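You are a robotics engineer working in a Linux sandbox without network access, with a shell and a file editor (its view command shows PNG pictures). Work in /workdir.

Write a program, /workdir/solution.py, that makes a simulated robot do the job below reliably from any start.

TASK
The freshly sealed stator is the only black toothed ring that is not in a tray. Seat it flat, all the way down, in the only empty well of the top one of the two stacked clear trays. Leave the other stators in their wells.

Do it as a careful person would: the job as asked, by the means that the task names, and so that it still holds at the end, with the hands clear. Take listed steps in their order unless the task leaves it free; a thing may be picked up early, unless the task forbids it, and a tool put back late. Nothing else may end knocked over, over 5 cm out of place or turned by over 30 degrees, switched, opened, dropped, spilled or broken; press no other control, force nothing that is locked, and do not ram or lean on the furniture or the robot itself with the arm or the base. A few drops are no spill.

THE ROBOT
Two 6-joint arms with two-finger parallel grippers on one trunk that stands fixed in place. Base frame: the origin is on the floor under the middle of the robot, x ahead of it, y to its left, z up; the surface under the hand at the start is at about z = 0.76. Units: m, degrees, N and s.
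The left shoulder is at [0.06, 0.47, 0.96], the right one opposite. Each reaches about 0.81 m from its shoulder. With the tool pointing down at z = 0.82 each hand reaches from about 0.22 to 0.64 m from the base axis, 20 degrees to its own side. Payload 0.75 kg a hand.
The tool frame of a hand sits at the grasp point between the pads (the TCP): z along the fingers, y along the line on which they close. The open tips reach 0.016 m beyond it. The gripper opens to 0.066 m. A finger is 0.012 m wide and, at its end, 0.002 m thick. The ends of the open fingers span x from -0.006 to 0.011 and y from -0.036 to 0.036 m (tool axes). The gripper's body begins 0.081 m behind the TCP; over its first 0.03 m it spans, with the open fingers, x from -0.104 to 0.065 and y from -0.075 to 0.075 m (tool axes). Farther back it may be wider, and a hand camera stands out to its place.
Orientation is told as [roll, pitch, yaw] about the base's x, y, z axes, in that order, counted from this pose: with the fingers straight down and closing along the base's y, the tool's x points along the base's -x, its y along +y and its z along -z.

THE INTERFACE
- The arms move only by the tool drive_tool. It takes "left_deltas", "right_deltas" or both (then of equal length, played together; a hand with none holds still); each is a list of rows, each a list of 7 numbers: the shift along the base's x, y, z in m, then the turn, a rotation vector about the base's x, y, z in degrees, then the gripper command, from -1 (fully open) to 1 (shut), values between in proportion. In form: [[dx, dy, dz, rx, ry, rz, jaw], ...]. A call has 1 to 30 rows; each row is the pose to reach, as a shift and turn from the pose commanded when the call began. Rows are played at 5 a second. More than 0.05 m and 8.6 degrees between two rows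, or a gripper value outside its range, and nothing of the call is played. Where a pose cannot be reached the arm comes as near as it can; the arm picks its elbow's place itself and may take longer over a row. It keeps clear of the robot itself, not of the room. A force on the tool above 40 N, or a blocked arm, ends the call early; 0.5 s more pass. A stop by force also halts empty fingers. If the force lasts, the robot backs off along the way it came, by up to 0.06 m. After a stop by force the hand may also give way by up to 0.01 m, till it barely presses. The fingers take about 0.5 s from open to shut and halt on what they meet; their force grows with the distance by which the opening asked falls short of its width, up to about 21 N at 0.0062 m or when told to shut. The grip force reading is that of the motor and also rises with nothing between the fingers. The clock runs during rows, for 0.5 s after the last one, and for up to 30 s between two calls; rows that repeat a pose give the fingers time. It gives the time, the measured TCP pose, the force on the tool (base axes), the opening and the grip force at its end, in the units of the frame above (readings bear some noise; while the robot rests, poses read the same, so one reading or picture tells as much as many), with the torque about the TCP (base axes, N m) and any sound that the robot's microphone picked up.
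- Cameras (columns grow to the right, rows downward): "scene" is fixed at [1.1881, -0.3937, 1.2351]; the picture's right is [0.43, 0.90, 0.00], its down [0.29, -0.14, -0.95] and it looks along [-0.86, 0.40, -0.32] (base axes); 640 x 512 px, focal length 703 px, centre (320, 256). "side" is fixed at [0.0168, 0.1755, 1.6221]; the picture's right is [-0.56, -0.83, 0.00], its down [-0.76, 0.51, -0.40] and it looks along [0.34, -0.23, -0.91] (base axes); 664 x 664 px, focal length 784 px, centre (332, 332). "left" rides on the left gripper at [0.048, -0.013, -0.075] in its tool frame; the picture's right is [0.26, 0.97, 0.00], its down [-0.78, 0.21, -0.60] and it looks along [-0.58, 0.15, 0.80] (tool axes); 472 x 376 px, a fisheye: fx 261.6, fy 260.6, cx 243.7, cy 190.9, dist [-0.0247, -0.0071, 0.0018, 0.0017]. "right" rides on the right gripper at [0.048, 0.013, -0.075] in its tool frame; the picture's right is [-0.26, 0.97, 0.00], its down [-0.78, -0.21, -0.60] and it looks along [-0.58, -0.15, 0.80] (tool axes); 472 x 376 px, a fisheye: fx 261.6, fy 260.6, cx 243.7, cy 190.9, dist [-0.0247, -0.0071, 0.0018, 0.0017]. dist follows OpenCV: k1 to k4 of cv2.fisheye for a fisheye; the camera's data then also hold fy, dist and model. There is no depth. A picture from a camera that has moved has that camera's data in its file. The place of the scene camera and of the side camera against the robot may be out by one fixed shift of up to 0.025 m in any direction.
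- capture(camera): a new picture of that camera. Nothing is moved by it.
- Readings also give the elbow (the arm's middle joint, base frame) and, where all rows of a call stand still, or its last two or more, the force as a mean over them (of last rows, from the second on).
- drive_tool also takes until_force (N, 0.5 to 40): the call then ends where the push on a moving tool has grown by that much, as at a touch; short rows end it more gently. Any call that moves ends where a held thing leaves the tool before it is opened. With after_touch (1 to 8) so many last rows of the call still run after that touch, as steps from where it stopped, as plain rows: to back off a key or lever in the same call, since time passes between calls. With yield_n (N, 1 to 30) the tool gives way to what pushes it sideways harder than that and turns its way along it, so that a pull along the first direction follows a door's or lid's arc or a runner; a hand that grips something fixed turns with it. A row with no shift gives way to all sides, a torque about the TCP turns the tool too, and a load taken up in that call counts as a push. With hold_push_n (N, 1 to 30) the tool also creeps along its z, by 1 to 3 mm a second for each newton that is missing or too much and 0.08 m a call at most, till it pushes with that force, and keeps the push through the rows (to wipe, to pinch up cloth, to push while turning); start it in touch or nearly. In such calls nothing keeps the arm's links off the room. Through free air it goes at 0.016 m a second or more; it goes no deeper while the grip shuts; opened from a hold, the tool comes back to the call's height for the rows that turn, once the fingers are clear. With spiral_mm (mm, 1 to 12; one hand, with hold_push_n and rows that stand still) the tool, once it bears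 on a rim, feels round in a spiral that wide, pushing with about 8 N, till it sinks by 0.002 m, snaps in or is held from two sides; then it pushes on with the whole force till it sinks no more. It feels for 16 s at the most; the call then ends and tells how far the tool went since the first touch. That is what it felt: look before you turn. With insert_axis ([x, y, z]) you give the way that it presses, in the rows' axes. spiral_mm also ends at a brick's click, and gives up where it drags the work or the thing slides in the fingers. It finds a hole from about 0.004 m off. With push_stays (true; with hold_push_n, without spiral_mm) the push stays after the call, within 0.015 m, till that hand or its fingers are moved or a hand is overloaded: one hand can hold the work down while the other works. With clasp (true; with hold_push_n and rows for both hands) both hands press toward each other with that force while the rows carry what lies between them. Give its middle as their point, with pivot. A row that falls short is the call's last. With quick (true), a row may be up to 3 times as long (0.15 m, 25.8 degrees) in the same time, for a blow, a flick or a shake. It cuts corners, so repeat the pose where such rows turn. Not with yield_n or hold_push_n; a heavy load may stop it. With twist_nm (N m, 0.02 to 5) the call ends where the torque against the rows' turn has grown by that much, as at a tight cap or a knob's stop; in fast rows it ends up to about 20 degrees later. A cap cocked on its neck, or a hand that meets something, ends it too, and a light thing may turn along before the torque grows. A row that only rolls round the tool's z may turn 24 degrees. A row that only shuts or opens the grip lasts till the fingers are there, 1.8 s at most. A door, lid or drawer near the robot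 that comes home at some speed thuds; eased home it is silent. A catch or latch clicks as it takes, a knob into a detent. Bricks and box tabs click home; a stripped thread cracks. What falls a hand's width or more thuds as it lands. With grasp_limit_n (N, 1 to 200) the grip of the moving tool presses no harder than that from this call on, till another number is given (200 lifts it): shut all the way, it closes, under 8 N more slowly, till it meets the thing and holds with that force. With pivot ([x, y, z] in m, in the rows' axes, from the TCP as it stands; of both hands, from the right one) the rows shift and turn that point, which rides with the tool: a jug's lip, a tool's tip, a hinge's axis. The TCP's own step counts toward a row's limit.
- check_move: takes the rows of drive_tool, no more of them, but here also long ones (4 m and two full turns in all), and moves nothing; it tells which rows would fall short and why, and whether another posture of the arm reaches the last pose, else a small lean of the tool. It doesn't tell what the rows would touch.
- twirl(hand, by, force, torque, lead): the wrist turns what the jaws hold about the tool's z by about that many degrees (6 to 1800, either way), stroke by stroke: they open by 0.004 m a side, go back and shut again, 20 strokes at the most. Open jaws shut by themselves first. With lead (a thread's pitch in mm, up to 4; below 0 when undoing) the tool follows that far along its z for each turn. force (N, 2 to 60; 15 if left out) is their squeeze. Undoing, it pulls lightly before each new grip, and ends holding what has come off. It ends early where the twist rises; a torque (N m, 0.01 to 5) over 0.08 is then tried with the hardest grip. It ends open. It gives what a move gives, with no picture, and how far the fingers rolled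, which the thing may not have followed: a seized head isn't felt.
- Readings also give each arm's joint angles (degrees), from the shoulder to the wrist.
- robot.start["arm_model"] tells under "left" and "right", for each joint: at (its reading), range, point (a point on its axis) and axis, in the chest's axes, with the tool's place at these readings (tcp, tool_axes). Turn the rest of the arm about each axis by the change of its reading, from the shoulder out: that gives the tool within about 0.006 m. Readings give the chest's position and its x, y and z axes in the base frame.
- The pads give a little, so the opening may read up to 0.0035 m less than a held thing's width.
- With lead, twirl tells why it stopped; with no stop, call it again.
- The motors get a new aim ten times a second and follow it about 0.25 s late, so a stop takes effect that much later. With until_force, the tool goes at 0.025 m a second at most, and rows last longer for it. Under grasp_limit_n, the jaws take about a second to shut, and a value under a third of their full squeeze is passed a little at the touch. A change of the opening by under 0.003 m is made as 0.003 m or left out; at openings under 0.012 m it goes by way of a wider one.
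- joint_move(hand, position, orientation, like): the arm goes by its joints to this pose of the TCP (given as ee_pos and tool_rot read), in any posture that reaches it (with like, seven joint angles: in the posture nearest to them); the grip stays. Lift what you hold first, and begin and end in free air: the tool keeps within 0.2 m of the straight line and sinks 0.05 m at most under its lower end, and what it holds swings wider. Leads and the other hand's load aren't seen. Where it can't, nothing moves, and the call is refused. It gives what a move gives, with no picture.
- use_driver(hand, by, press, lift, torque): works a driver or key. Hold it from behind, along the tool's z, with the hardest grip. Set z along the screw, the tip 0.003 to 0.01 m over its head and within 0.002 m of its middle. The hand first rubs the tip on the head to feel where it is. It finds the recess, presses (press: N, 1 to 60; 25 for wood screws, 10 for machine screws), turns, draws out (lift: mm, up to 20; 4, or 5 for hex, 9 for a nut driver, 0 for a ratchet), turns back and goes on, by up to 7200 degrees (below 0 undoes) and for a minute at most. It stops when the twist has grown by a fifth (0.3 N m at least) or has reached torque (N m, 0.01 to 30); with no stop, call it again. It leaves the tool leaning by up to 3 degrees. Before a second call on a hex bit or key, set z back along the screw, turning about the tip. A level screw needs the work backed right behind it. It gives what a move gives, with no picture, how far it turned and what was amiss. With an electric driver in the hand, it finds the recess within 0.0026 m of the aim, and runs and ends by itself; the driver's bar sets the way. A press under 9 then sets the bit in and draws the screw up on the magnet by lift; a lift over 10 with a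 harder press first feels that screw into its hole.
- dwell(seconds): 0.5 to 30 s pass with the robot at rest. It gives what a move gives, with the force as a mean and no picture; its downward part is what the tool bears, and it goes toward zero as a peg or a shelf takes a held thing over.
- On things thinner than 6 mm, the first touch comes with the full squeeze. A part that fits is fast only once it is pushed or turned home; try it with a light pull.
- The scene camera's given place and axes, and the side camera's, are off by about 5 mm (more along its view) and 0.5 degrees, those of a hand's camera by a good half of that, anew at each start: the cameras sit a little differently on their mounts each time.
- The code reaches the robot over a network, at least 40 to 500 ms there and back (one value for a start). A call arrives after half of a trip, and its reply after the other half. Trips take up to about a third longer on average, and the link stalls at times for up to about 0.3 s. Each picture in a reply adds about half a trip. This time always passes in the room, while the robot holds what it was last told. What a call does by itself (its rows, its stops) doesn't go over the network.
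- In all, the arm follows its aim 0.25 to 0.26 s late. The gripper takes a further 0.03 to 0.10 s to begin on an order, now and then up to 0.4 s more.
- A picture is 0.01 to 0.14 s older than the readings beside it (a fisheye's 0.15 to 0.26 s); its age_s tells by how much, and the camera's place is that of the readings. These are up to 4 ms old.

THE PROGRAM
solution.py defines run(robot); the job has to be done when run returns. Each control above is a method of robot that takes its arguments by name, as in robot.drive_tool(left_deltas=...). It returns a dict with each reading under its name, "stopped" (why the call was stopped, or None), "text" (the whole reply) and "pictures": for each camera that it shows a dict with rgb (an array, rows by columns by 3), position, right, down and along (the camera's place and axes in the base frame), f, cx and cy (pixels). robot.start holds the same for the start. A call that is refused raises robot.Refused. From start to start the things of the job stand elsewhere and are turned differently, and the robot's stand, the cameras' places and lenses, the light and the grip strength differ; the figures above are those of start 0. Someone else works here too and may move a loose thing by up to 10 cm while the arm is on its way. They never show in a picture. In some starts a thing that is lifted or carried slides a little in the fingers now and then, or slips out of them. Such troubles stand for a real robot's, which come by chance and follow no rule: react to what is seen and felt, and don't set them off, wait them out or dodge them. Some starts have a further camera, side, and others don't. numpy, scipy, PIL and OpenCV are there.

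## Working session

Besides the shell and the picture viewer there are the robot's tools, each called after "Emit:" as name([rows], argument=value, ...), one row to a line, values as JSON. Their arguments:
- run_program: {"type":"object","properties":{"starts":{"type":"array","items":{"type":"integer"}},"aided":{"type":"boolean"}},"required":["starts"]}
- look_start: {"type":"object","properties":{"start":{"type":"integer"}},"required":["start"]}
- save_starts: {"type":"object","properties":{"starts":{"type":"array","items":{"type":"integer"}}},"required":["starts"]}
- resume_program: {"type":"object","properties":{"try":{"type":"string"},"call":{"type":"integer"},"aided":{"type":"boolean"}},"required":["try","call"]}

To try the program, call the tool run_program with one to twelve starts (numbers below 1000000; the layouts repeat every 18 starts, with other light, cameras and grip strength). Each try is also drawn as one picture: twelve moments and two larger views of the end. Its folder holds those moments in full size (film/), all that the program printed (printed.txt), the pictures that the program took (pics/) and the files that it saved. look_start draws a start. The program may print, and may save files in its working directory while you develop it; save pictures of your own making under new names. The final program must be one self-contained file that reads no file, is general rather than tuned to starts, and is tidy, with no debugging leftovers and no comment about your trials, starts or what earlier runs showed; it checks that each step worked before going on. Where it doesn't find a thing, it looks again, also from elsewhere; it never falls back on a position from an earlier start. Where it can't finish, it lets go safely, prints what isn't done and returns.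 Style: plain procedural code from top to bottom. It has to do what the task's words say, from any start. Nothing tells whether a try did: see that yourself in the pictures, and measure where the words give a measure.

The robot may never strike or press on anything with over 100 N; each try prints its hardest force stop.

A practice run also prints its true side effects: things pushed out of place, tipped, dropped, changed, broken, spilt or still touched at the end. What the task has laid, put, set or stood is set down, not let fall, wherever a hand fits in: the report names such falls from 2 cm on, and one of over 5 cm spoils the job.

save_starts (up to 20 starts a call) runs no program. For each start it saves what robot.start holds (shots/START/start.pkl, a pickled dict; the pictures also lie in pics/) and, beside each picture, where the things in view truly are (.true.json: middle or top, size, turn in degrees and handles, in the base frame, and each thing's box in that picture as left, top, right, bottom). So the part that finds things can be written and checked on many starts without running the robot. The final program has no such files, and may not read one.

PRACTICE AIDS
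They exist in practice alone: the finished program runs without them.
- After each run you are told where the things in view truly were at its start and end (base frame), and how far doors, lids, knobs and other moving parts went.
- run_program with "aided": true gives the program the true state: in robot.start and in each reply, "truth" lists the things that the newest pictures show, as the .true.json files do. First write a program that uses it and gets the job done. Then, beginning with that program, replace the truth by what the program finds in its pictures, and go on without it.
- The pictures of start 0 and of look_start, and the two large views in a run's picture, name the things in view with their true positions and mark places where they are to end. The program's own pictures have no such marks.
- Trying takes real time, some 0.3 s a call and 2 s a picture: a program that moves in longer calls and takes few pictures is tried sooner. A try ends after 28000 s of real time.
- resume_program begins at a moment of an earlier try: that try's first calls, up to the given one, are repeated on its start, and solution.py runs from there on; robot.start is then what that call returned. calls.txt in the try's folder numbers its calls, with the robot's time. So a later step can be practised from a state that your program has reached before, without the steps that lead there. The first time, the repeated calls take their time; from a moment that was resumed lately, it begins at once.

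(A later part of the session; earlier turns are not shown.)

```bash
cd /workdir; cp main.py tmp/main_v3.py; wc main.py; cat -n main.py | sed -n 1,480p
```

```text
  902  5698 43299 main.py
     1	"""Seats the loose stator in the empty well of the upper tray.
     2	
     3	Stators are found by fitting a drawn model to the pictures. The clear tray is read from the grid that
     4	its stators form. The loose stator is pinched by its wall, one finger in the bore and one on a pole
     5	shoe, and lowered into the well until it bears. Lengths are in m unless a comment says mm.
     6	"""
     7	from itertools import chain, permutations, product
     8	
     9	import cv2
    10	import numpy as np
    11	from numpy.linalg import norm
    12	from scipy.ndimage import map_coordinates, maximum_filter
    13	from scipy.spatial.transform import Rotation
    14	
    15	UP = np.array([0.0, 0.0, 1.0])
    16	DOWNWARD = np.diag([-1.0, 1.0, -1.0])  # tool axes with the fingers straight down
    17	SIDE = {"left": 1, "right": -1}
    18	OTHER = {"left": "right", "right": "left"}
    19	
    20	BENCH = 0.76
    21	HALF_HEIGHT = 0.013  # of a stator
    22	HUB_TOP = 0.0085  # above a stator's middle
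    23	WALL = 0.025  # from a stator's axis to the middle of its wall
    24	TRAY_RIM = 0.07  # from the outer wells to the tray's edge
    25	TRAY_TOP = 0.021  # above the middle of a seated stator
    26	PATCH = 112  # side of the square in which a stator is fitted, mm
    27	DARK = 0.85  # most that a stator's ring reaches of the grey level round it
    28	MATCH, FAINT_MATCH = 0.48, 0.33  # least correlation that counts as a stator, and as one before a dark gripper
    29	
    30	OPEN, READY = 0.066, 0.044  # finger gaps
    31	EASY_REACH, FULL_REACH = 0.548, 0.585  # shoulder to wrist; a straighter arm reads its friction as force
    32	PLAY = np.radians([0.2, 1.1, 0.5, 0.2, 0.3, 0.25])  # how far friction lets each joint trail its command
    33	REST = (0.27, 0.30, 1.0)  # places of the left hand; those of the right are mirrored
    34	LOOKOUTS = [(0.32, 0.14, 1.04), (0.26, 0.04, 1.0), (0.40, 0.14, 1.0), (0.38, 0.28, 1.06), (0.23, 0.24, 1.06)]
    35	MEETING = (0.43, 0.0, 0.98)  # where one hand passes the stator to the other
    36	WAY_IN = (0.33, 0.2, 0.98)  # turning level from here keeps the wrist off its dead point
    37	
    38	# One finger in tool axes, y counted from its pad.
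    39	TIP = np.array([[-1.6, 0, 16.5], [8.1, 0, 16.5], [8.1, 2, 16.5]]) / 1000
    40	TIP_EDGES = [(TIP[0] + [-0.0126, 0.0035, -0.035], TIP[0]), (TIP[0], TIP[1]),
    41	             (TIP[2], TIP[2] + [0.0069, 0.0157, -0.035])]
    42	FINGER = np.vstack([TIP, np.array([[-28, 7, -57], [-28, 40, -57], [19, 5, -40], [19, 27, -40]]) / 1000])
    43	KNUCKLE = np.array([[23, 5, -42], [23, 27, -42], [27, 6, -52], [27, 27, -52], [18, 6, -75],
    44	                    [18, 31, -75], [-28, 7, -57], [-28, 7, -75]]) / 1000
    45	BODY = np.array(list(product((-0.104, 0.065), (-0.075, 0.0, 0.075), [-0.081])))
    46	
    47	
    48	def turn(vector):
    49	    return Rotation.from_rotvec(vector).as_matrix()
    50	
    51	
    52	def angle_between(axes, other):
    53	    return np.degrees(Rotation.from_matrix(axes @ other.T).magnitude())
    54	
    55	
    56	def alignment(start, end):
    57	    """The shortest turn that takes one unit vector to another."""
    58	    axis = np.cross(start, end)
    59	    return turn(axis * np.arctan2(norm(axis), start @ end) / (norm(axis) + 1e-12))
    60	
    61	
    62	def blur(image, sigma):
    63	    return cv2.GaussianBlur(image, (0, 0), sigma)
    64	
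    65	
    66	# ---------------------------------------------------------------- pictures
    67	
    68	def make_view(picture):
    69	    """A picture with its camera's axes, its grey levels and the mask of its usable pixels."""
    70	    grey = np.sqrt(np.asarray(picture["rgb"], np.float32).mean(2))
    71	    rows, columns = np.indices(grey.shape)
    72	    clear = np.hypot(columns - picture["cx"], rows - picture["cy"]) < (picture["f"] if "dist" in picture else np.inf)
    73	    axes = np.array([picture["right"], picture["down"], picture["along"]], float).T
    74	    return dict(picture, position=np.array(picture["position"], float), axes=axes, grey=grey, clear=np.float32(clear))
    75	
    76	
    77	def pixels(view, points):
    78	    q = (np.asarray(points) - view["position"]) @ view["axes"]
    79	    if "dist" in view:
    80	        radius = np.hypot(q[..., 0], q[..., 1]) + 1e-9
    81	        angle = np.arctan2(radius, q[..., 2])
    82	        scale = angle * np.polyval([*view["dist"][::-1], 1.0], angle ** 2) / radius
    83	    else:
    84	        scale = 1 / np.maximum(q[..., 2], 1e-3)
    85	    return np.stack([view["f"] * scale * q[..., 0] + view["cx"],
    86	                     view.get("fy", view["f"]) * scale * q[..., 1] + view["cy"]], -1)
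    87	
    88	
    89	def sample(view, points):
    90	    uv = np.float32(pixels(view, points))
    91	    return cv2.remap(view["grey"], uv, None, cv2.INTER_LINEAR), cv2.remap(view["clear"], uv, None, cv2.INTER_NEAREST)
    92	
    93	
    94	def hide(view, corners):
    95	    """Masks out the convex solid with these corners."""
    96	    mix = np.linspace(0, 1, 8)[:, None, None, None]
    97	    points = (corners[:, None] * mix + corners[None] * (1 - mix)).reshape(-1, 3)
    98	    outline = cv2.convexHull(np.int32(np.round(pixels(view, points))))
    99	    cv2.fillConvexPoly(view["clear"], outline, 0)
   100	    cv2.polylines(view["clear"], [outline], True, 0, 6)
   101	
   102	
   103	def fit_mount(view, gap):
   104	    """How far a hand camera sits from its given place, from the finger tips in a view in tool axes.
   105	
   106	    Also gives the share of the tips' outline that was found.
   107	    """
   108	    grey = blur(np.log(view["grey"] ** 2 + 15), 1.0)
   109	    along = np.linspace(0.12, 0.88, 14)[:, None]
   110	    edges = [((np.array(edge) + [0, gap / 2, 0]) * [1, side, 1], side) for side in (-1, 1) for edge in TIP_EDGES]
   111	    points = np.vstack([a + (b - a) * along for (a, b), _ in edges])
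   112	    ahead = np.vstack([a + (b - a) * (along + 0.01) for (a, b), _ in edges])
   113	    sides = np.repeat([side for _, side in edges], len(along))[:, None]
   114	    shift = np.zeros(3)
   115	    for reach in (16, 12, 8, 5, 3, 2):
   116	        uv = pixels(view, points - shift)
   117	        way = pixels(view, ahead - shift) - uv
   118	        out = sides * way[:, ::-1] * [1, -1] / norm(way, axis=1)[:, None]
   119	        steps = np.arange(-reach, reach + 0.05, 0.1)
   120	        line = uv[:, None] + steps[:, None] * out[:, None]
   121	        outer, inner = (map_coordinates(grey, (line + s * out[:, None]).T[::-1], order=1).T for s in (1, -1))
   122	        miss, trust = steps[(outer - inner).argmax(1)], np.clip((outer - inner).max(1) / 0.4 - 0.4, 0, 1)
   123	        slope = np.stack([((pixels(view, points - shift - d) - uv) * out).sum(1) for d in np.eye(3) * 0.001], 1)
   124	        step = np.zeros(3)
   125	        for _ in range(10):
   126	            weight = trust / np.hypot(1, (miss - slope @ step) / (0.3 * reach))
   127	            step = np.linalg.lstsq(np.vstack([slope * weight[:, None], np.eye(3) * 0.2]),
   128	                                   np.r_[miss * weight, -shift * 200], rcond=None)[0]
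   129	        shift = shift + step * 0.001
   130	    return shift, np.mean((np.abs(miss) < 1) & (trust > 0.3))
   131	
   132	
   133	# ---------------------------------------------------------------- stators in a picture
   134	
   135	def stator_slices():
   136	    """The stator as level slices of shade and cover, at 1 mm a pixel. Its wound pole lies along x."""
   137	    y, x = np.indices((257, 257), np.float32) / 2 - 64
   138	    r, angle = np.hypot(x, y), np.arctan2(y, x)
   139	    folded = (angle + np.pi / 8) % (np.pi / 4) - np.pi / 8
   140	    u, v = r * np.cos(folded), np.abs(r * np.sin(folded))
   141	    wound = np.abs(angle) < np.pi / 8
   142	    ear_u, ear_v = np.abs(r * np.cos(angle + 3 * np.pi / 8)), np.abs(r * np.sin(angle + 3 * np.pi / 8))
   143	    ear = np.hypot(ear_u - 19.3, ear_v)
   144	    plate = (r < 17.5) | (ear < 4.0) | ((0.73 * ear_u + 0.68 * ear_v < 17.5) & (ear_u > 9.6) & (ear_u < 19.2))
   145	    hub, core = (u < 25) & (r > 13.5), ~wound & (v < 4.9) & (u > 24) & (r < 36.5)
   146	    shoe = ~wound & (r > 35.5) & (r < 38.5) & (v < 9.9)
   147	    slices = [(0.0, np.dstack([12 + 1.7 * (r < 27) - 5.4 / (1 + np.exp((r - 36.5) / 3)), 1 + 0 * r]))]
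   148	    for z in (0.5, 3, 5.5, 8, 10.5, 13, 15.5, 18, 20, 21.5, 24, 26):
   149	        shade = np.zeros_like(r)
   150	        shade[wound & (u > 24) & (u < 38.3) & (np.hypot(v, z - 13) < 12.3)] = 6.1
   151	        if 5 < z < 21:
   152	            shade[hub | core] = 4.3
   153	            shade[hub & (r < 16.4)] = 6.0
   154	        if z == 21.5:
   155	            shade[hub | core] = 6.5
   156	            shade[hub & plate] = 10.6
   157	            shade[ear < 2.2] = 2.6
   158	        shade[shoe] = 6.4 if z == 26 else 4.3
   159	        shade[shoe & (r > 37.2) & (2 < z < 22)] = 9.5
   160	        slices.append((z, np.dstack([shade, shade > 0])))
   161	    return [(z / 1000 - HALF_HEIGHT, blur(np.float32(layer), 0.9)[::2, ::2].copy()) for z, layer in slices]
   162	
   163	
   164	SLICES = stator_slices()
   165	
   166	
   167	def cut_patch(view, place):
   168	    """The picture round a place as a plain lens aimed at it would show it, at 1 mm a pixel."""
   169	    distance = norm(place - view["position"])
   170	    sight = (place - view["position"]) / distance
   171	    across = np.cross(view["axes"][:, 1], sight)
   172	    across /= norm(across)
   173	    frame = np.array([across, np.cross(sight, across), sight])
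   174	    lens = np.array([[distance * 1000, 0, PATCH / 2], [0, distance * 1000, PATCH / 2], [0, 0, 1]]) @ frame
   175	    down, right = np.indices((PATCH, PATCH)) - PATCH / 2
   176	    grey, clear = sample(view, place + np.dstack([right, down]) @ frame[:2] / 1000)
   177	    disc = np.hypot(down, right) < 48
   178	    return dict(grey=grey, clear=clear * disc, cover=clear[disc].mean(), frame=frame, lens=lens,
   179	                eye=view["position"], distance=distance, softness=1100 * distance / view["f"])
   180	
   181	
   182	def draw_stator(patch, place, axes):
   183	    image = 0
   184	    for height, layer in SLICES:
   185	        origin = place - patch["eye"] + axes @ [-0.064, -0.064, height]
   186	        warp = patch["lens"] @ np.column_stack([axes[:, 0] / 1000, axes[:, 1] / 1000, origin])
   187	        seen = cv2.warpPerspective(layer, warp, (PATCH, PATCH), borderMode=cv2.BORDER_REPLICATE)
   188	        image = image * (1 - seen[..., 1]) + seen[..., 0]
   189	    return blur(image, patch["softness"])
   190	
   191	
   192	def detail(image, clear, sigma):
   193	    """The band of detail that is compared, free of grain and of slow changes in light."""
   194	    fine, broad = (blur(np.float32(image * clear), s) / (blur(clear, s) + 1e-6) for s in (sigma, 3 + 2 * sigma))
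   195	    return (fine - broad) * clear
   196	
   197	
   198	def spins(axes, degrees):
   199	    return [axes @ turn(UP * angle) for angle in np.radians(degrees)]
   200	
   201	
   202	def search_stator(view, place, choices, reach):
   203	    """The best place and axes among these axes and the shifts across the view (up to reach, mm)."""
   204	    patch = cut_patch(view, place)
   205	    seen, clear = np.pad(detail(patch["grey"], patch["clear"], 1.5), reach), np.pad(patch["clear"], reach)
   206	    trials = []
   207	    for axes in choices:
   208	        drawn = detail(draw_stator(patch, place, axes), np.ones_like(patch["clear"]), 1.5)
   209	        match = cv2.matchTemplate(seen, drawn, cv2.TM_CCORR)
   210	        match /= np.sqrt(np.abs(cv2.matchTemplate(clear, drawn ** 2, cv2.TM_CCORR)) + 1)
   211	        _, score, _, at = cv2.minMaxLoc(match)
   212	        trials.append((score, place + np.subtract(at, reach) @ patch["frame"][:2] / 1000, axes))
   213	    return max(trials, key=lambda trial: trial[0])[1:]
   214	
   215	
   216	def refine_stator(view, place, axes, sigma, tilt):
   217	    """Robust least squares on a stator's place and spin, and on its tilt if asked."""
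   218	    patch = cut_patch(view, place)
   219	    if patch["cover"] < 0.3:
   220	        return dict(place=place, axes=axes, score=0.0, cover=patch["cover"])
   221	    used = patch["clear"] > 0
   222	    units = np.zeros((6, 6))
   223	    units[:3, :3] = patch["frame"] * [[0.0005], [0.0005], [0.01 * patch["distance"]]]
   224	    units[3:, 3:] = 0.02 * axes.T[::-1]
   225	    units = units[:6 if tilt else 4]
   226	
   227	    def model(change):
   228	        drawn = draw_stator(patch, place + change[:3], turn(change[3:]) @ axes)
   229	        return detail(drawn, patch["clear"], sigma)[used]
   230	
   231	    change = np.zeros(6)
   232	    seen, drawn = detail(patch["grey"], patch["clear"], sigma)[used], model(change)
   233	    slopes = np.stack([model(unit) - drawn for unit in units], 1)
   234	    for _ in range(4):
   235	        weight, basis = np.ones(len(seen)), np.column_stack([slopes, drawn])
   236	        for _ in range(2):
   237	            step = np.linalg.lstsq(basis * weight[:, None], seen * weight, rcond=None)[0]
   238	            weight = 1 / np.hypot(1, (seen - basis @ step) / (0.7 * seen.std() + 1e-6))
   239	        change = change + np.clip(step[:-1] / max(step[-1], 0.2), -3, 3) @ units
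   240	        drawn = model(change)
   241	    score = seen @ drawn / (norm(seen) * norm(drawn) + 1e-6)
   242	    return dict(place=place + change[:3], axes=turn(change[3:]) @ axes, score=score, cover=patch["cover"])
   243	
   244	
   245	def track_stator(view, place, axes, tilt=True, least=MATCH):
   246	    """The stator that is near this place and these axes, or None."""
   247	    place, axes = search_stator(view, place, spins(axes, range(-20, 21, 10)), 12)
   248	    fit = dict(place=place, axes=axes)
   249	    for sigma in (2.2, 1.4, 0.8):
   250	        fit = refine_stator(view, fit["place"], fit["axes"], sigma, tilt)
   251	    return fit if fit["score"] > least else None
   252	
   253	
   254	def fit_stator(view, place, normal=UP, tilt=False):
   255	    """The stator of unknown spin that is near this place and faces about this way, or None."""
   256	    choices = spins(alignment(UP, normal), range(0, 180, 15))
   257	    rough = refine_stator(view, *search_stator(view, place, choices, 12), 2.5, tilt)
   258	    if rough["score"] < 0.35:
   259	        return None
   260	    return track_stator(view, *search_stator(view, rough["place"], spins(rough["axes"], range(0, 360, 15)), 4), tilt)
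   261	
   262	
   263	def best_of(fits):
   264	    return max(filter(None, fits), key=lambda fit: fit["score"], default=None)
   265	
   266	
   267	def shows_underside(view, stator):
   268	    """Whether a close view lacks the sealant's glints round the hub plate and has the plate's ears mirrored."""
   269	    u, v = np.meshgrid(np.linspace(0.0205, 0.0225, 5), np.linspace(-0.0045, 0.0045, 19))
   270	    glints = [0.06]
   271	    for axes in spins(stator["axes"], range(0, 360, 45)):
   272	        grey, clear = sample(view, stator["place"] + np.dstack([u, v, 0 * u + HUB_TOP]) @ axes.T)
   273	        if clear.all():
   274	            glints.append(blur(grey - grey.mean(0), 1.0).std() / grey.mean())
   275	    patch = cut_patch(view, stator["place"])
   276	    seen = detail(patch["grey"], patch["clear"], 0.8)
   277	    matches = []
   278	    for mirror, axes in product((1, -1), spins(stator["axes"], range(0, 360, 45))):
   279	        drawn = detail(draw_stator(patch, stator["place"], axes * [1, mirror, 1]), patch["clear"], 0.8)
   280	        matches.append((seen * drawn).sum() / (norm(seen) * norm(drawn)))
   281	    return np.median(glints) + 3 * (max(matches[:8]) - max(matches[8:])) < 0.045
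   282	
   283	
   284	def ring_spots(view, height):
   285	    """Places at this height where a bright hub plate lies within a dark ring, the likeliest first."""
   286	    xs, ys = np.arange(0.08, 0.85, 0.002), np.arange(-0.62, 0.62, 0.002)
   287	    grid = np.stack([*np.meshgrid(xs, ys, indexing="ij"), np.full((len(xs), len(ys)), height + HUB_TOP)], -1)
   288	    grey, clear = sample(view, grid)
   289	    sight = grid - view["position"]
   290	    clear = clear * (-sight[..., 2] > 0.25 * norm(sight, axis=2))
   291	    r = np.hypot(*(np.indices((49, 49)) - 24)) * 2
   292	    shape = np.interp(r, [12, 13.5, 16.5, 20, 35, 43], [0, 1, 1, -0.6, -0.6, 0.2])
   293	    window = ((r > 12) & (r < 46)) * (16 / np.maximum(r, 16)) ** 2
   294	
   295	    def total(image, kernel):
   296	        weights = np.float32(kernel * window / window.sum())
   297	        return cv2.filter2D(np.float32(image * clear), -1, weights, borderType=cv2.BORDER_CONSTANT)
   298	
   299	    share = np.maximum(total(1, 1), 1e-3)
   300	    mean_grey, mean_shape = total(grey, 1) / share, total(1, shape) / share
   301	    spread = (total(grey ** 2, 1) / share - mean_grey ** 2 + 0.15) * (total(1, shape ** 2) / share - mean_shape ** 2)
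   302	    match = (total(grey, shape) / share - mean_grey * mean_shape) / np.sqrt(np.maximum(spread, 1e-6)) * (share > 0.45)
   303	    ring, around = (r > 20) & (r < 35), r > 41
   304	    dark = total(grey, ring) * total(1, around) < DARK * total(grey, around) * total(1, ring)
   305	    peaks = (match == maximum_filter(match, 25)) & (match > 0.28) & dark
   306	    return grid[peaks][np.argsort(-match[peaks])[:40]] - UP * HUB_TOP
   307	
   308	
   309	def find_stators(view):
   310	    """Places of the stators that lie flat at about the trays' height."""
   311	    found = []
   312	    for place in ring_spots(view, BENCH + 0.035):
   313	        fit = fit_stator(view, place)
   314	        if fit and all(norm(fit["place"] - known) > 0.02 for known in found):
   315	            found.append(fit["place"])
   316	    return np.array(found)
   317	
   318	
   319	# ---------------------------------------------------------------- arms
   320	
   321	def tool_pose(rig, hand):
   322	    """The TCP and the tool's axes, freed of the lean that the readings don't show."""
   323	    axes = Rotation.from_euler("xyz", rig["now"][hand + "_tool_rot"], degrees=True).as_matrix() @ DOWNWARD
   324	    return np.array(rig["now"][hand + "_ee_pos"], float), rig[hand]["lean"] @ axes
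   325	
   326	
   327	def pose_error(rig, hand, position, axes):
   328	    here, present = tool_pose(rig, hand)
   329	    return np.r_[position - here, Rotation.from_matrix(axes @ present.T).as_rotvec()]
   330	
   331	
   332	def finger_gap(rig, hand):
   333	    return rig["now"][hand + "_finger_gap"]
   334	
   335	
   336	def stretch(rig, hand, position, axes):
   337	    """How far the wrist is from the shoulder with the tool in this pose."""
   338	    model = rig[hand]["model"]
   339	    shoulder = np.add(rig["now"]["chest position"], model["point"][1])
   340	    return norm(position - axes[:, 2] * norm(np.subtract(model["tcp"], model["point"][5])) - shoulder)
   341	
   342	
   343	def wrist_allows(hand, axes):
   344	    """Keeps the tool within a half turn that the wrist can always cross."""
   345	    return angle_between(axes, turn(-UP * SIDE[hand] * np.radians(40)) @ DOWNWARD) < 88
   346	
   347	
   348	def jacobian(model, joints):
   349	    spin, offset, lines = np.eye(3), np.zeros(3), []
   350	    for index, angle in zip((0, 1, 3, 4, 5, 6), joints):
   351	        axis, point = np.array(model["axis"][index]), np.array(model["point"][index])
   352	        lines.append((spin @ axis, spin @ point + offset))
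   353	        local = turn(axis * (angle - np.radians(model["at"][index])))
   354	        spin, offset = spin @ local, offset + spin @ (point - local @ point)
   355	    tcp = spin @ model["tcp"] + offset
   356	    return np.array([np.r_[np.cross(axis, tcp - point), axis] for axis, point in lines]).T
   357	
   358	
   359	def play_rows(rig, hand, rows):
   360	    """Plays shifts and turns (radians) of the commanded pose. Tells whether they ran to their end."""
   361	    deltas = [[*row[:3], *np.degrees(row[3:]), 1 - 2 * rig[hand]["gap"] / OPEN] for row in rows]
   362	    rig["now"].update(rig["robot"].drive_tool(**{hand + "_deltas": deltas}))
   363	    if rig["now"]["stopped"]:
   364	        rig[hand]["lead"] = 0 * PLAY
   365	    return not rig["now"]["stopped"]
   366	
   367	
   368	def drive(rig, hand, position, axes, pace=0.025):
   369	    """One straight move, each joint's command led by its play. Tells whether it ran to its end."""
   370	    arm = rig[hand]
   371	    way = pose_error(rig, hand, position, axes)
   372	    count = int(np.ceil(max(norm(way[:3]) / pace, norm(way[3:]) / 0.1, 1)))
   373	    joints = np.radians(np.delete(rig["now"][hand + "_joint angles"], 2))
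   374	    lead, rows = arm["lead"], []
   375	    for number in range(1, min(count, 28) + 2):
   376	        rates = jacobian(arm["model"], joints)
   377	        step = np.linalg.pinv(rates, rcond=0.01) @ way / count
   378	        joints = joints + step * (number <= count)
   379	        lead = np.clip(lead + np.clip(10 * step, -PLAY, PLAY), -PLAY, PLAY)
   380	        rows.append(way * min(number / count, 1) + rates @ (lead - arm["lead"]))
   381	    arm["lead"] = lead
   382	    return play_rows(rig, hand, rows)
   383	
   384	
   385	def move(rig, hand, position, axes, within=0.004, pace=0.025):
   386	    """Drives until the readings are this near the pose. Gives up if a move is stopped or far short."""
   387	    for _ in range(3):
   388	        if not drive(rig, hand, position, axes, pace):
   389	            return False
   390	        error = pose_error(rig, hand, position, axes)
   391	        if norm(error[:3]) < within and norm(error[3:]) < 0.02 + 4 * within:
   392	            break
   393	    return norm(error[:3]) < within + 0.005
   394	
   395	
   396	def travel(rig, hand, position, axes=DOWNWARD, within=0.015):
   397	    """Takes the empty hand through free air, straight up first if it is low."""
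   398	    here, present = tool_pose(rig, hand)
   399	    if here[2] < BENCH + 0.11:
   400	        move(rig, hand, np.r_[here[:2], BENCH + 0.125], present, 0.012, 0.015)
   401	    if norm(pose_error(rig, hand, position, axes) * [1, 1, 1, 0.2, 0.2, 0.2]) < within:
   402	        return True
   403	    return move(rig, hand, position, axes, within) or move(rig, hand, position, axes, within)
   404	
   405	
   406	def own_side(hand, place):
   407	    return np.multiply(place, [1, SIDE[hand], 1])
   408	
   409	
   410	def set_gap(rig, hand, gap):
   411	    if gap != rig[hand]["gap"]:
   412	        rig[hand]["gap"] = gap
   413	        play_rows(rig, hand, np.zeros((4, 6)))
   414	
   415	
   416	def hand_view(rig, hand, picture):
   417	    """A hand camera's view from where the camera truly sits, with the fingers masked out."""
   418	    arm, gap = rig[hand], finger_gap(rig, hand)
   419	    view = dict(make_view(picture), position=arm["given_eye"], axes=arm["sight"])
   420	    if gap > OPEN - 0.001 and arm["mount_seen"] < 0.9:
   421	        shift, seen = fit_mount(view, gap)
   422	        if seen > arm["mount_seen"]:
   423	            arm.update(eye=arm["given_eye"] + shift, mount_seen=seen)
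   424	    view["position"] = arm["eye"]
   425	    for side, part in product((-1, 1), (FINGER, KNUCKLE)):
   426	        hide(view, (part + [0, gap / 2, 0]) * [1, side, 1])
   427	    axes = np.array([picture["right"], picture["down"], picture["along"]]).T @ arm["sight"].T
   428	    position = picture["position"] - axes @ arm["given_eye"]
   429	    axes = arm["lean"] @ axes
   430	    return dict(view, position=position + axes @ arm["eye"], axes=axes @ arm["sight"], tcp=position)
   431	
   432	
   433	def look(rig, camera):
   434	    picture = rig["robot"].capture(camera=camera)["pictures"][camera]
   435	    return hand_view(rig, camera, picture) if camera in SIDE else make_view(picture)
   436	
   437	
   438	def make_rig(robot):
   439	    """The newest readings, and what is known of each arm and its camera."""
   440	    rig = dict(robot=robot, now=dict(robot.start))
   441	    for hand in SIDE:
   442	        rig[hand] = dict(model=robot.start["arm_model"][hand], lead=0 * PLAY, gap=OPEN, lean=np.eye(3), mount_seen=0.3)
   443	        picture = robot.start["pictures"][hand]
   444	        position, axes = tool_pose(rig, hand)
   445	        view = make_view(picture)
   446	        eye = (view["position"] - position) @ axes
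   447	        rig[hand].update(given_eye=eye, eye=eye, sight=axes.T @ view["axes"])
   448	        hand_view(rig, hand, picture)
   449	    return rig
   450	
   451	
   452	# ---------------------------------------------------------------- the tray
   453	
   454	def fit_grid(places):
   455	    """The level, square-cornered grid on which most of the places lie: origin, steps and taken cells."""
   456	    best = None
   457	    for origin, first, second in permutations(places, 3):
   458	        steps = np.array([first - origin, second - origin])
   459	        sizes = norm(steps, axis=1)
   460	        if sizes.min() < 0.085 or sizes.max() > 0.14 or np.cross(*steps)[2] < 0.985 * sizes.prod():
   461	            continue
   462	        for _ in range(2):
   463	            cells = np.round((places - origin) @ np.linalg.pinv(steps))
   464	            misses = norm(origin + cells @ steps - places, axis=1)
   465	            near = misses < 0.013
   466	            grid = np.linalg.lstsq(np.c_[np.ones(near.sum()), cells[near]], places[near], rcond=None)[0]
   467	            origin, steps = grid[0], grid[1:]
   468	        merit = near.sum() - 50 * misses[near].mean()
   469	        if near.sum() >= 5 and (best is None or merit > best[0]):
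   470	            best = (merit, origin, steps, cells[near])
   471	    return best and best[1:]
   472	
   473	
   474	def looks_empty(view, place, dark):
   475	    """Whether the well at this place is in view and much brighter than a stator."""
   476	    grey, clear = sample(view, ring_of(place))
   477	    return clear.mean() > 0.7 and np.percentile(grey[clear > 0], 20) > 1.25 * dark
   478	
   479	
   480	def ring_of(place):
```

```bash
cd /workdir; cat -n main.py | sed -n 480,1000p
```

```text
   480	def ring_of(place):
   481	    """Points on the dark top of a stator that lies flat at this place."""
   482	    r, angle = np.meshgrid(np.linspace(0.022, 0.034, 4), np.radians(np.arange(0, 360, 5)))
   483	    return place + np.dstack([r * np.cos(angle), r * np.sin(angle), np.full(r.shape, HUB_TOP)])
   484	
   485	
   486	def read_tray(view):
   487	    """The tray from the stators in a view, if their grid has just one empty cell; else None."""
   488	    grid = fit_grid(find_stators(view))
   489	    if grid is None:
   490	        return None
   491	    origin, steps, taken = grid
   492	    dark = np.median([np.median(sample(view, ring_of(origin + cell @ steps))[0]) for cell in taken])
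   493	    cells = np.array(list(product(*(np.arange(low, high + 1) for low, high in zip(taken.min(0), taken.max(0))))))
   494	    empty = [cell for cell in cells
   495	             if norm(taken - cell, axis=1).min() > 0 and looks_empty(view, origin + cell @ steps, dark)]
   496	    if len(empty) != 1:
   497	        return None
   498	    normal = np.cross(*steps) / norm(np.cross(*steps))
   499	    return dict(well=origin + empty[0] @ steps, steps=steps, normal=normal, cells=cells - empty[0])
   500	
   501	
   502	def level(rig, hand, view, tray):
   503	    """Turns the hand's frame about its TCP so that the tray is level, and the view with it."""
   504	    fix = alignment(tray["normal"], UP)
   505	    rig[hand]["lean"] = fix @ rig[hand]["lean"]
   506	    tray.update(well=view["tcp"] + fix @ (tray["well"] - view["tcp"]), steps=tray["steps"] @ fix.T, normal=UP)
   507	    view.update(position=view["tcp"] + fix @ (view["position"] - view["tcp"]), axes=fix @ view["axes"])
   508	
   509	
   510	def beyond_wells(tray, points):
   511	    """How far the points lie outside the rectangle of the wells' middles."""
   512	    index = (points - tray["well"])[..., :2] @ np.linalg.inv(tray["steps"][:, :2])
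   513	    over = np.maximum(tray["cells"].min(0) - index, index - tray["cells"].max(0))
   514	    return (over * norm(tray["steps"], axis=1)).max(-1)
   515	
   516	
   517	def neighbours(tray):
   518	    """Places of the other stators in the tray, the nearest to the well first."""
   519	    offsets = tray["cells"] @ tray["steps"]
   520	    return tray["well"] + offsets[np.argsort(norm(offsets, axis=1))[1:]]
   521	
   522	
   523	def sweep(rig, hands):
   524	    """Takes the hands to one lookout after another and yields each time a hand stands at one."""
   525	    for place, hand in product(LOOKOUTS, hands):
   526	        travel(rig, OTHER[hand], own_side(OTHER[hand], REST))
   527	        travel(rig, hand, own_side(hand, place))
   528	        yield hand
   529	
   530	
   531	def find_tray(rig):
   532	    """The tray and the hand that is to serve it, or None."""
   533	    for hand in chain(["right"], sweep(rig, ("right", "left"))):
   534	        view = look(rig, hand)
   535	        tray = read_tray(view)
   536	        if tray:
   537	            level(rig, hand, view, tray)
   538	            return dict(tray, hand="left" if tray["well"][1] > 0 else "right")
   539	    return None
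   540	
   541	
   542	def follow_tray(view, tray):
   543	    """Corrects the tray's pose by the well's neighbours in a close view. Tells how many were seen."""
   544	    rows, misses = [np.diag([1 / 0.01] * 3 + [1 / 0.025] * 3)], [np.zeros(6)]
   545	    for place in neighbours(tray)[:7]:
   546	        fit = fit_stator(view, place, tray["normal"])
   547	        if fit and norm(fit["place"] - place) < 0.03:
   548	            patch = cut_patch(view, place)
   549	            doubt = np.array([[0.002], [0.002], [0.02 * patch["distance"]]]) / fit["cover"] ** 2
   550	            rows.append(patch["frame"] / doubt @ np.c_[np.eye(3), np.cross(np.eye(3), place - view["tcp"]).T])
   551	            misses.append(patch["frame"] / doubt @ (fit["place"] - place))
   552	    change = np.linalg.lstsq(np.vstack(rows), np.concatenate(misses), rcond=None)[0]
   553	    spin = turn(change[3:])
   554	    tray.update(well=view["tcp"] + spin @ (tray["well"] - view["tcp"]) + change[:3],
   555	                steps=tray["steps"] @ spin.T, normal=spin @ tray["normal"])
   556	    return len(rows) - 1
   557	
   558	
   559	# ---------------------------------------------------------------- the sealed stator
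   560	
   561	def is_sealed(rig, view, tray, stator):
   562	    """Whether a fit is surely a stator, and none of those that the trays hold."""
   563	    if stator is None or stator["score"] < 0.9 - 0.4 * stator["cover"]:
   564	        return False
   565	    place, margin = stator["place"], 0.02 if "tcp" in view else 0.04
   566	    if beyond_wells(tray, place) > margin + 0.04:
   567	        near = min(stretch(rig, hand, place, DOWNWARD) for hand in SIDE) < 0.75
   568	        return near and abs(place[2] - BENCH - 0.03) < margin + 0.04
   569	    sight = (place - view["position"]) / norm(place - view["position"])
   570	    in_line = norm(np.cross(neighbours(tray) - place, sight), axis=1).min() < margin + 0.02
   571	    height = place[2] - tray["well"][2]
   572	    return stator["cover"] > 0.65 and (margin if in_line else -0.015) < height < 0.07
   573	
   574	
   575	def is_seated(tray, stator):
   576	    offset = stator["place"] - tray["well"]
   577	    flat = stator["axes"][:, 2] @ tray["normal"] > np.cos(np.radians(7))
   578	    return flat and norm(offset[:2]) < 0.013 and -0.01 < offset @ tray["normal"] < 0.004
   579	
   580	
   581	def sealed_in(rig, view, tray):
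   582	    """The sealed stator as this view shows it, on the bench or anywhere on the tray; or None."""
   583	    beside = [spot for spot in ring_spots(view, BENCH + HALF_HEIGHT) if beyond_wells(tray, spot) > 0.04]
   584	    above = [spot for spot in ring_spots(view, tray["well"][2] + TRAY_TOP) if beyond_wells(tray, spot) < 0.12]
   585	    fits = [fit_stator(view, spot, tilt=True) for spot in beside + above]
   586	    return best_of(fit for fit in fits if is_sealed(rig, view, tray, fit))
   587	
   588	
   589	def overlook(rig, tray):
   590	    """Looks down on the well and reads the tray anew. Gives the view."""
   591	    hand = tray["hand"]
   592	    travel(rig, OTHER[hand], own_side(OTHER[hand], REST))
   593	    travel(rig, hand, tray["well"] + own_side(hand, (-0.07, 0.02, 0.22)))
   594	    view = look(rig, hand)
   595	    anew = read_tray(view)
   596	    if anew and len(anew["cells"]) >= len(tray["cells"]):
   597	        tray.update(anew)
   598	    else:
   599	        follow_tray(view, tray)
   600	    level(rig, hand, view, tray)
   601	    return view
   602	
   603	
   604	def find_sealed(rig, tray):
   605	    """The sealed stator from over the tray, else from any camera, else from the lookouts; or None."""
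   606	    stator = sealed_in(rig, overlook(rig, tray), tray)
   607	    cameras = [camera for camera in rig["robot"].start["pictures"] if camera != tray["hand"]]
   608	    cameras.sort(key=lambda camera: camera not in SIDE)
   609	    for camera in [] if stator else chain(cameras, sweep(rig, (OTHER[tray["hand"]], tray["hand"]))):
   610	        stator = sealed_in(rig, look(rig, camera), tray)
   611	        if stator:
   612	            break
   613	    return stator
   614	
   615	
   616	# ---------------------------------------------------------------- picking up
   617	
   618	def grip_pose(stator, grip, height=0.0):
   619	    """The tool's pose for a grip that is given in the stator's axes, this far above it."""
   620	    return stator["place"] + stator["axes"] @ (grip["position"] + UP * height), stator["axes"] @ grip["axes"]
   621	
   622	
   623	def tray_clearance(tray, position, axes):
   624	    """How far the ready fingers and the gripper's body stay from the tray, beside it or above it."""
   625	    share = np.linspace(0, 1, 8)[:, None, None]
   626	    finger = (FINGER[1] * (1 - share) + FINGER[3:] * share).reshape(-1, 3) + [0, READY / 2, 0]
   627	    points = position + np.vstack([finger, finger * [1, -1, 1], BODY]) @ axes.T
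   628	    return np.maximum(beyond_wells(tray, points) - TRAY_RIM, points[:, 2] - tray["well"][2] - TRAY_TOP).min()
   629	
   630	
   631	def pinches(leans):
   632	    """The grips on the bare poles in the stator's axes, leaning about the pads by these degrees."""
   633	    for pole, finger, lean in product(range(1, 8), (-1, 1), leans):
   634	        out = turn(UP * pole * np.pi / 4)[:, 0]
   635	        axes = turn(out * np.radians(lean)) @ np.column_stack([np.cross(UP, out * finger), out * finger, -UP])
   636	        yield dict(position=out * WALL + UP * 0.002 - axes @ [0.003, 0, 0.0095], axes=axes, finger=finger, lean=lean)
   637	
   638	
   639	def plan_grip(rig, hand, tray, stator, reach):
   640	    """The easiest pinch within this reach, or None. A lean gains reach."""
   641	    on_tray = beyond_wells(tray, stator["place"]) < TRAY_RIM
   642	    grips = []
   643	    for grip in pinches(range(-20, 21, 5)):
   644	        position, axes = grip_pose(stator, grip)
   645	        needed = stretch(rig, hand, position + UP * 0.08, axes)
   646	        room = tray_clearance(tray, position, axes)
   647	        if needed < reach and (on_tray or room > 0.002) and wrist_allows(hand, axes):
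   648	            cost = abs(grip["lean"]) / 10 + (max(needed - 0.52, 0) / 0.02) ** 2 + max(0.02 - room, 0) / 0.005
   649	            cost += 1.5 * (grip["finger"] != SIDE[hand]) + angle_between(axes, tool_pose(rig, hand)[1]) / 90
   650	            grips.append((cost, grip))
   651	    return min(grips, key=lambda entry: entry[0])[1] if grips else None
   652	
   653	
   654	def choose_hand(rig, tray, stator):
   655	    """The hand that serves the tray if it reaches the stator with ease, else the other; or None."""
   656	    near, far = tray["hand"], OTHER[tray["hand"]]
   657	    for hand, reach in ((near, EASY_REACH), (far, EASY_REACH), (near, FULL_REACH), (far, FULL_REACH)):
   658	        if plan_grip(rig, hand, tray, stator, reach):
   659	            return hand, reach
   660	    return None, None
   661	
   662	
   663	def held_stator(rig, hand, held):
   664	    """Looks at the stator in the fingers and notes how it lies in tool axes. Gives the view, or None if it is gone."""
   665	    if not 0.018 < finger_gap(rig, hand) < 0.034:
   666	        return None
   667	    view = look(rig, hand)
   668	    position, axes = tool_pose(rig, hand)
   669	    fit = track_stator(view, position + axes @ held["place"], axes @ held["axes"])
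   670	    if fit:
   671	        held.update(place=(fit["place"] - position) @ axes, axes=axes.T @ fit["axes"])
   672	    rim = [[0.042 * np.cos(a), 0.042 * np.sin(a), z] for a in np.radians(range(0, 360, 20)) for z in (-0.013, 0.013)]
   673	    hide(view, position + (held["place"] + rim @ held["axes"].T) @ axes.T)
   674	    held["outlook"] = dict(view, position=rig[hand]["eye"], axes=rig[hand]["sight"])
   675	    return view
   676	
   677	
   678	def pinch(rig, hand, stator, grip, least=MATCH):
   679	    """Closes in along the stator's axis, looking at it on the way, and grips. Gives its pose in tool axes, or None."""
   680	    set_gap(rig, hand, READY)
   681	    for height in (0.055, 0.028, 0.028, 0.028):
   682	        if not move(rig, hand, *grip_pose(stator, grip, height), 0.003, 0.015):
   683	            return None
   684	        view = look(rig, hand)
   685	        stator = track_stator(view, stator["place"], stator["axes"], least=least)
   686	        if stator is None:
   687	            return None
   688	        if height > 0.03:
   689	            upside_down = shows_underside(view, stator)
   690	        elif norm((pose_error(rig, hand, *grip_pose(stator, grip))[:3] @ stator["axes"])[:2]) < 0.0035:
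   691	            break
   692	    for _ in range(2):
   693	        drive(rig, hand, *grip_pose(stator, grip), 0.008)
   694	        stator = track_stator(look(rig, hand), stator["place"], stator["axes"], least=least)
   695	        if stator is None:
   696	            return None
   697	        miss = pose_error(rig, hand, *grip_pose(stator, grip))[:3] @ stator["axes"]
   698	        if miss[2] > -0.003:
   699	            break
   700	    if norm(miss[:2]) > 0.007 or miss[2] < -0.006:
   701	        return None
   702	    set_gap(rig, hand, 0.0)
   703	    held = dict(place=-grip["position"] @ grip["axes"], axes=grip["axes"].T, upside_down=upside_down)
   704	    if held_stator(rig, hand, held):
   705	        return held
   706	    set_gap(rig, hand, READY)
   707	    return None
   708	
   709	
   710	def pick_up(rig, hand, tray, stator, reach):
   711	    """Finds the stator again from right above it and pinches it. Gives its pose in tool axes, or None."""
   712	    travel(rig, OTHER[hand], own_side(OTHER[hand], REST))
   713	    position, axes = grip_pose(stator, plan_grip(rig, hand, tray, stator, reach))
   714	    position[2] = max(position[2], BENCH + 0.02)
   715	    if not travel(rig, hand, position + UP * 0.05 - axes[:, 2] * 0.06, axes, 0.01):
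   716	        return None
   717	    view = look(rig, hand)
   718	    stator = fit_stator(view, stator["place"], stator["axes"][:, 2], True)
   719	    if not is_sealed(rig, view, tray, stator):
   720	        stator = sealed_in(rig, view, tray)
   721	    grip = stator and plan_grip(rig, hand, tray, stator, reach + 0.008)
   722	    if not grip:
   723	        return None
   724	    position, axes = grip_pose(stator, grip, 0.09)
   725	    if norm(pose_error(rig, hand, position, axes)[:2]) > 0.025 and not move(rig, hand, position, axes, 0.01):
   726	        return None
   727	    return pinch(rig, hand, stator, grip)
   728	
   729	
   730	# ---------------------------------------------------------------- carrying and setting down
   731	
   732	def carry_pose(held, place, axes, normal=UP):
   733	    """The tool's pose nearest these axes that has the held stator at this place, square to the normal."""
   734	    axes = alignment(axes @ held["axes"][:, 2], normal) @ axes
   735	    return place - axes @ held["place"], axes
   736	
   737	
   738	def headings(rig, hand, held, place):
   739	    """The tool's poses that have the held stator at this place, each with the effort that it takes."""
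   740	    present = tool_pose(rig, hand)[1]
   741	    choices = []
   742	    for spin in np.radians(np.arange(-180, 180, 10)):
   743	        position, axes = carry_pose(held, place, turn(UP * spin) @ present)
   744	        strain = (max(stretch(rig, hand, position + UP * 0.06, axes) - 0.52, 0) / 0.02) ** 2
   745	        if spin == 0 or wrist_allows(hand, axes):
   746	            choices.append((strain + abs(spin) / 5, position, axes))
   747	    return choices
   748	
   749	
   750	def neighbours_in_view(tray, held, position, axes):
   751	    """How many of the well's neighbours the camera would see past the fingers and the held stator."""
   752	    rings = [(ring_of(place) - position) @ axes for place in neighbours(tray)[:5]]
   753	    return sum(sample(held["outlook"], ring)[1].mean() ** 2 for ring in rings)
   754	
   755	
   756	def carry(rig, hand, held, place, axes, within, normal=UP):
   757	    """Brings the held stator to a place, allowing for slides. Gives the last view, or None if it is lost."""
   758	    for _ in range(3):
   759	        move(rig, hand, *carry_pose(held, place, axes, normal), within, 0.015)
   760	        view = held_stator(rig, hand, held)
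   761	        if view is None or norm(pose_error(rig, hand, *carry_pose(held, place, axes, normal))[:3]) < within + 0.004:
   762	            break
   763	    return view
   764	
   765	
   766	def held_place(rig, hand, held):
   767	    position, axes = tool_pose(rig, hand)
   768	    return position + axes @ held["place"]
   769	
   770	
   771	def lift(rig, hand, held, height):
   772	    place = held_place(rig, hand, held)
   773	    return carry(rig, hand, held, np.r_[place[:2], max(height, place[2] + 0.03)], tool_pose(rig, hand)[1], 0.008)
   774	
   775	
   776	def lower(rig, hand, held, place, axes, normal=UP):
   777	    """Lowers the held stator onto a place until it bears, then takes the push off it."""
   778	    for height in (0.012, -0.005, -0.011, -0.017, -0.023):
   779	        position, aim = carry_pose(held, place + UP * height, axes, normal)
   780	        if not drive(rig, hand, position, aim, 0.007):
   781	            return
   782	        short = pose_error(rig, hand, position, aim)
   783	        if -short[2] > (0.007 if height > 0 else 0.003):
   784	            play_rows(rig, hand, [-short / 2, -short])
   785	            return
   786	
   787	
   788	def let_go(rig, hand):
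   789	    """Opens the fingers a little, so that neither pushes anything, and draws them straight out."""
   790	    set_gap(rig, hand, max(finger_gap(rig, hand) + 0.007, 0.034))
   791	    position, axes = tool_pose(rig, hand)
   792	    move(rig, hand, position + UP * 0.045, axes, 0.012, 0.01)
   793	
   794	
   795	def spot_beside(rig, tray, place):
   796	    """A spot on the bench along the tray's side toward this place, as near both shoulders as can be."""
   797	    wells = tray["well"] + tray["cells"] @ tray["steps"]
   798	    outward = max((sign * step / norm(step) for step in tray["steps"] for sign in (-1, 1)),
   799	                  key=lambda way: place @ way - (wells @ way).max())
   800	    spots = [np.r_[spot[:2], BENCH + HALF_HEIGHT] for spot in wells + outward * (TRAY_RIM + 0.075)
   801	             if beyond_wells(tray, spot) > TRAY_RIM]
   802	    return min(spots, key=lambda spot: max(stretch(rig, hand, spot, DOWNWARD) for hand in SIDE))
   803	
   804	
   805	def put_on_bench(rig, hand, tray, held, spot):
   806	    """Sets the held stator down at a spot on the bench."""
   807	    on_tray = beyond_wells(tray, held_place(rig, hand, held)) < TRAY_RIM + 0.05
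   808	    height = tray["well"][2] + 0.06 if on_tray else spot[2] + 0.04
   809	    _, _, axes = min(headings(rig, hand, held, spot),
   810	                     key=lambda pose: pose[0] + max(0.02 - tray_clearance(tray, *pose[1:]), 0) / 0.005)
   811	    if lift(rig, hand, held, height) and carry(rig, hand, held, np.r_[spot[:2], height], axes, 0.006):
   812	        lower(rig, hand, held, spot, axes)
   813	
   814	
   815	def put_in_well(rig, hand, tray, held):
   816	    """Lowers the held stator to the floor of the well. Tells whether the hand may open now."""
   817	    _, _, axes = min(headings(rig, hand, held, tray["well"]),
   818	                     key=lambda pose: pose[0] - neighbours_in_view(tray, held, pose[1] + UP * 0.05, pose[2]))
   819	    for _ in range(3):
   820	        if not lift(rig, hand, held, tray["well"][2] + 0.06):
   821	            return True
   822	        for height, within in ((0.06, 0.008), (0.045, 0.003)):
   823	            view = carry(rig, hand, held, tray["well"] + UP * height, axes, within, tray["normal"])
   824	            if view is None:
   825	                return True
   826	            seen = follow_tray(view, tray)
   827	        if not seen:
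   828	            return False
   829	        lower(rig, hand, held, tray["well"], axes, tray["normal"])
   830	        if held_stator(rig, hand, held) is None or held_place(rig, hand, held)[2] < tray["well"][2] + 0.007:
   831	            return True
   832	    return False
   833	
   834	
   835	# ---------------------------------------------------------------- turning over
   836	
   837	def facing(hand):
   838	    """The tool's axes with the fingers level and pointing at the other hand."""
   839	    return turn([-SIDE[hand] * np.pi / 2, 0, 0]) @ DOWNWARD
   840	
   841	
   842	def take_over(rig, hand, place, axes, free):
   843	    """Pinches the stator that the other hand holds out, at its free side. Gives its pose in tool axes, or None."""
   844	    aim = facing(hand) @ turn([0, -np.radians(20), 0])  # the lean lets the camera see past the other gripper
   845	    if not travel(rig, hand, place + free - aim[:, 2] * 0.11, aim, 0.01):
   846	        return None
   847	    view, choices = look(rig, hand), spins(axes, range(0, 360, 45))
   848	    starts = [search_stator(view, place + axes @ [x, y, 0], choices, 12) for x, y in product((-0.025, 0, 0.025), repeat=2)]
   849	    stator = best_of(track_stator(view, *start, least=FAINT_MATCH) for start in starts)
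   850	    if stator is None:
   851	        return None
   852	    grip = min(pinches((-20, 20)), key=lambda grip: angle_between(grip_pose(stator, grip)[1], aim) / 90
   853	               + norm(grip_pose(stator, grip)[0] - stator["place"] - free) / WALL)
   854	    return pinch(rig, hand, stator, grip, FAINT_MATCH)
   855	
   856	
   857	def turn_over(rig, giver, held):
   858	    """Passes the stator to the other hand, which takes it by the far face. Gives the hand that has it, and how."""
   859	    if not (lift(rig, giver, held, BENCH + 0.11) and carry(rig, giver, held, own_side(giver, WAY_IN), DOWNWARD, 0.01)
   860	            and carry(rig, giver, held, MEETING, facing(giver), 0.006, -facing(giver)[:, 2])):
   861	        return giver, None
   862	    position, axes = tool_pose(rig, giver)
   863	    far_face = axes @ held["axes"] * [1, -1, -1]
   864	    taken = take_over(rig, OTHER[giver], position + axes @ held["place"], far_face, axes @ held["place"])
   865	    hand, held = (OTHER[giver], taken) if taken else (giver, held)
   866	    set_gap(rig, OTHER[hand], READY)
   867	    position, axes = tool_pose(rig, OTHER[hand])
   868	    move(rig, OTHER[hand], position - axes[:, 2] * 0.09, axes, 0.012, 0.01)
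   869	    travel(rig, OTHER[hand], own_side(OTHER[hand], REST))
   870	    set_gap(rig, OTHER[hand], OPEN)
   871	    return hand, carry(rig, hand, held, own_side(hand, WAY_IN), DOWNWARD, 0.01) and held
   872	
   873	
   874	# ---------------------------------------------------------------- the job
   875	
   876	def run(robot):
   877	    rig = make_rig(robot)
   878	    tray = find_tray(rig)
   879	    if tray is None:
   880	        print("Not done: found no tray of stators with one empty well.")
   881	        return
   882	    for tries_left in range(10, -1, -1):
   883	        stator = find_sealed(rig, tray)
   884	        if stator is None:
   885	            print("Not done: the sealed stator is nowhere to be seen.")
   886	            return
   887	        if is_seated(tray, stator):
   888	            print("Done: the sealed stator lies flat in the well, level with its neighbours.")
   889	            return
   890	        hand, reach = choose_hand(rig, tray, stator)
   891	        if hand is None or not tries_left:
   892	            print("Not done: the sealed stator is not seated", "and is out of reach." if hand is None else "yet.")
   893	            return
   894	        held = pick_up(rig, hand, tray, stator, reach)
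   895	        if held and held["upside_down"]:
   896	            hand, held = turn_over(rig, hand, held)
   897	        if held:
   898	            if hand != tray["hand"] or held["upside_down"] or not put_in_well(rig, hand, tray, held):
   899	                put_on_bench(rig, hand, tray, held, spot_beside(rig, tray, own_side(OTHER[tray["hand"]], REST)))
   900	            let_go(rig, hand)
   901	        travel(rig, hand, own_side(hand, LOOKOUTS[0]))
   902	        set_gap(rig, hand, OPEN)
```

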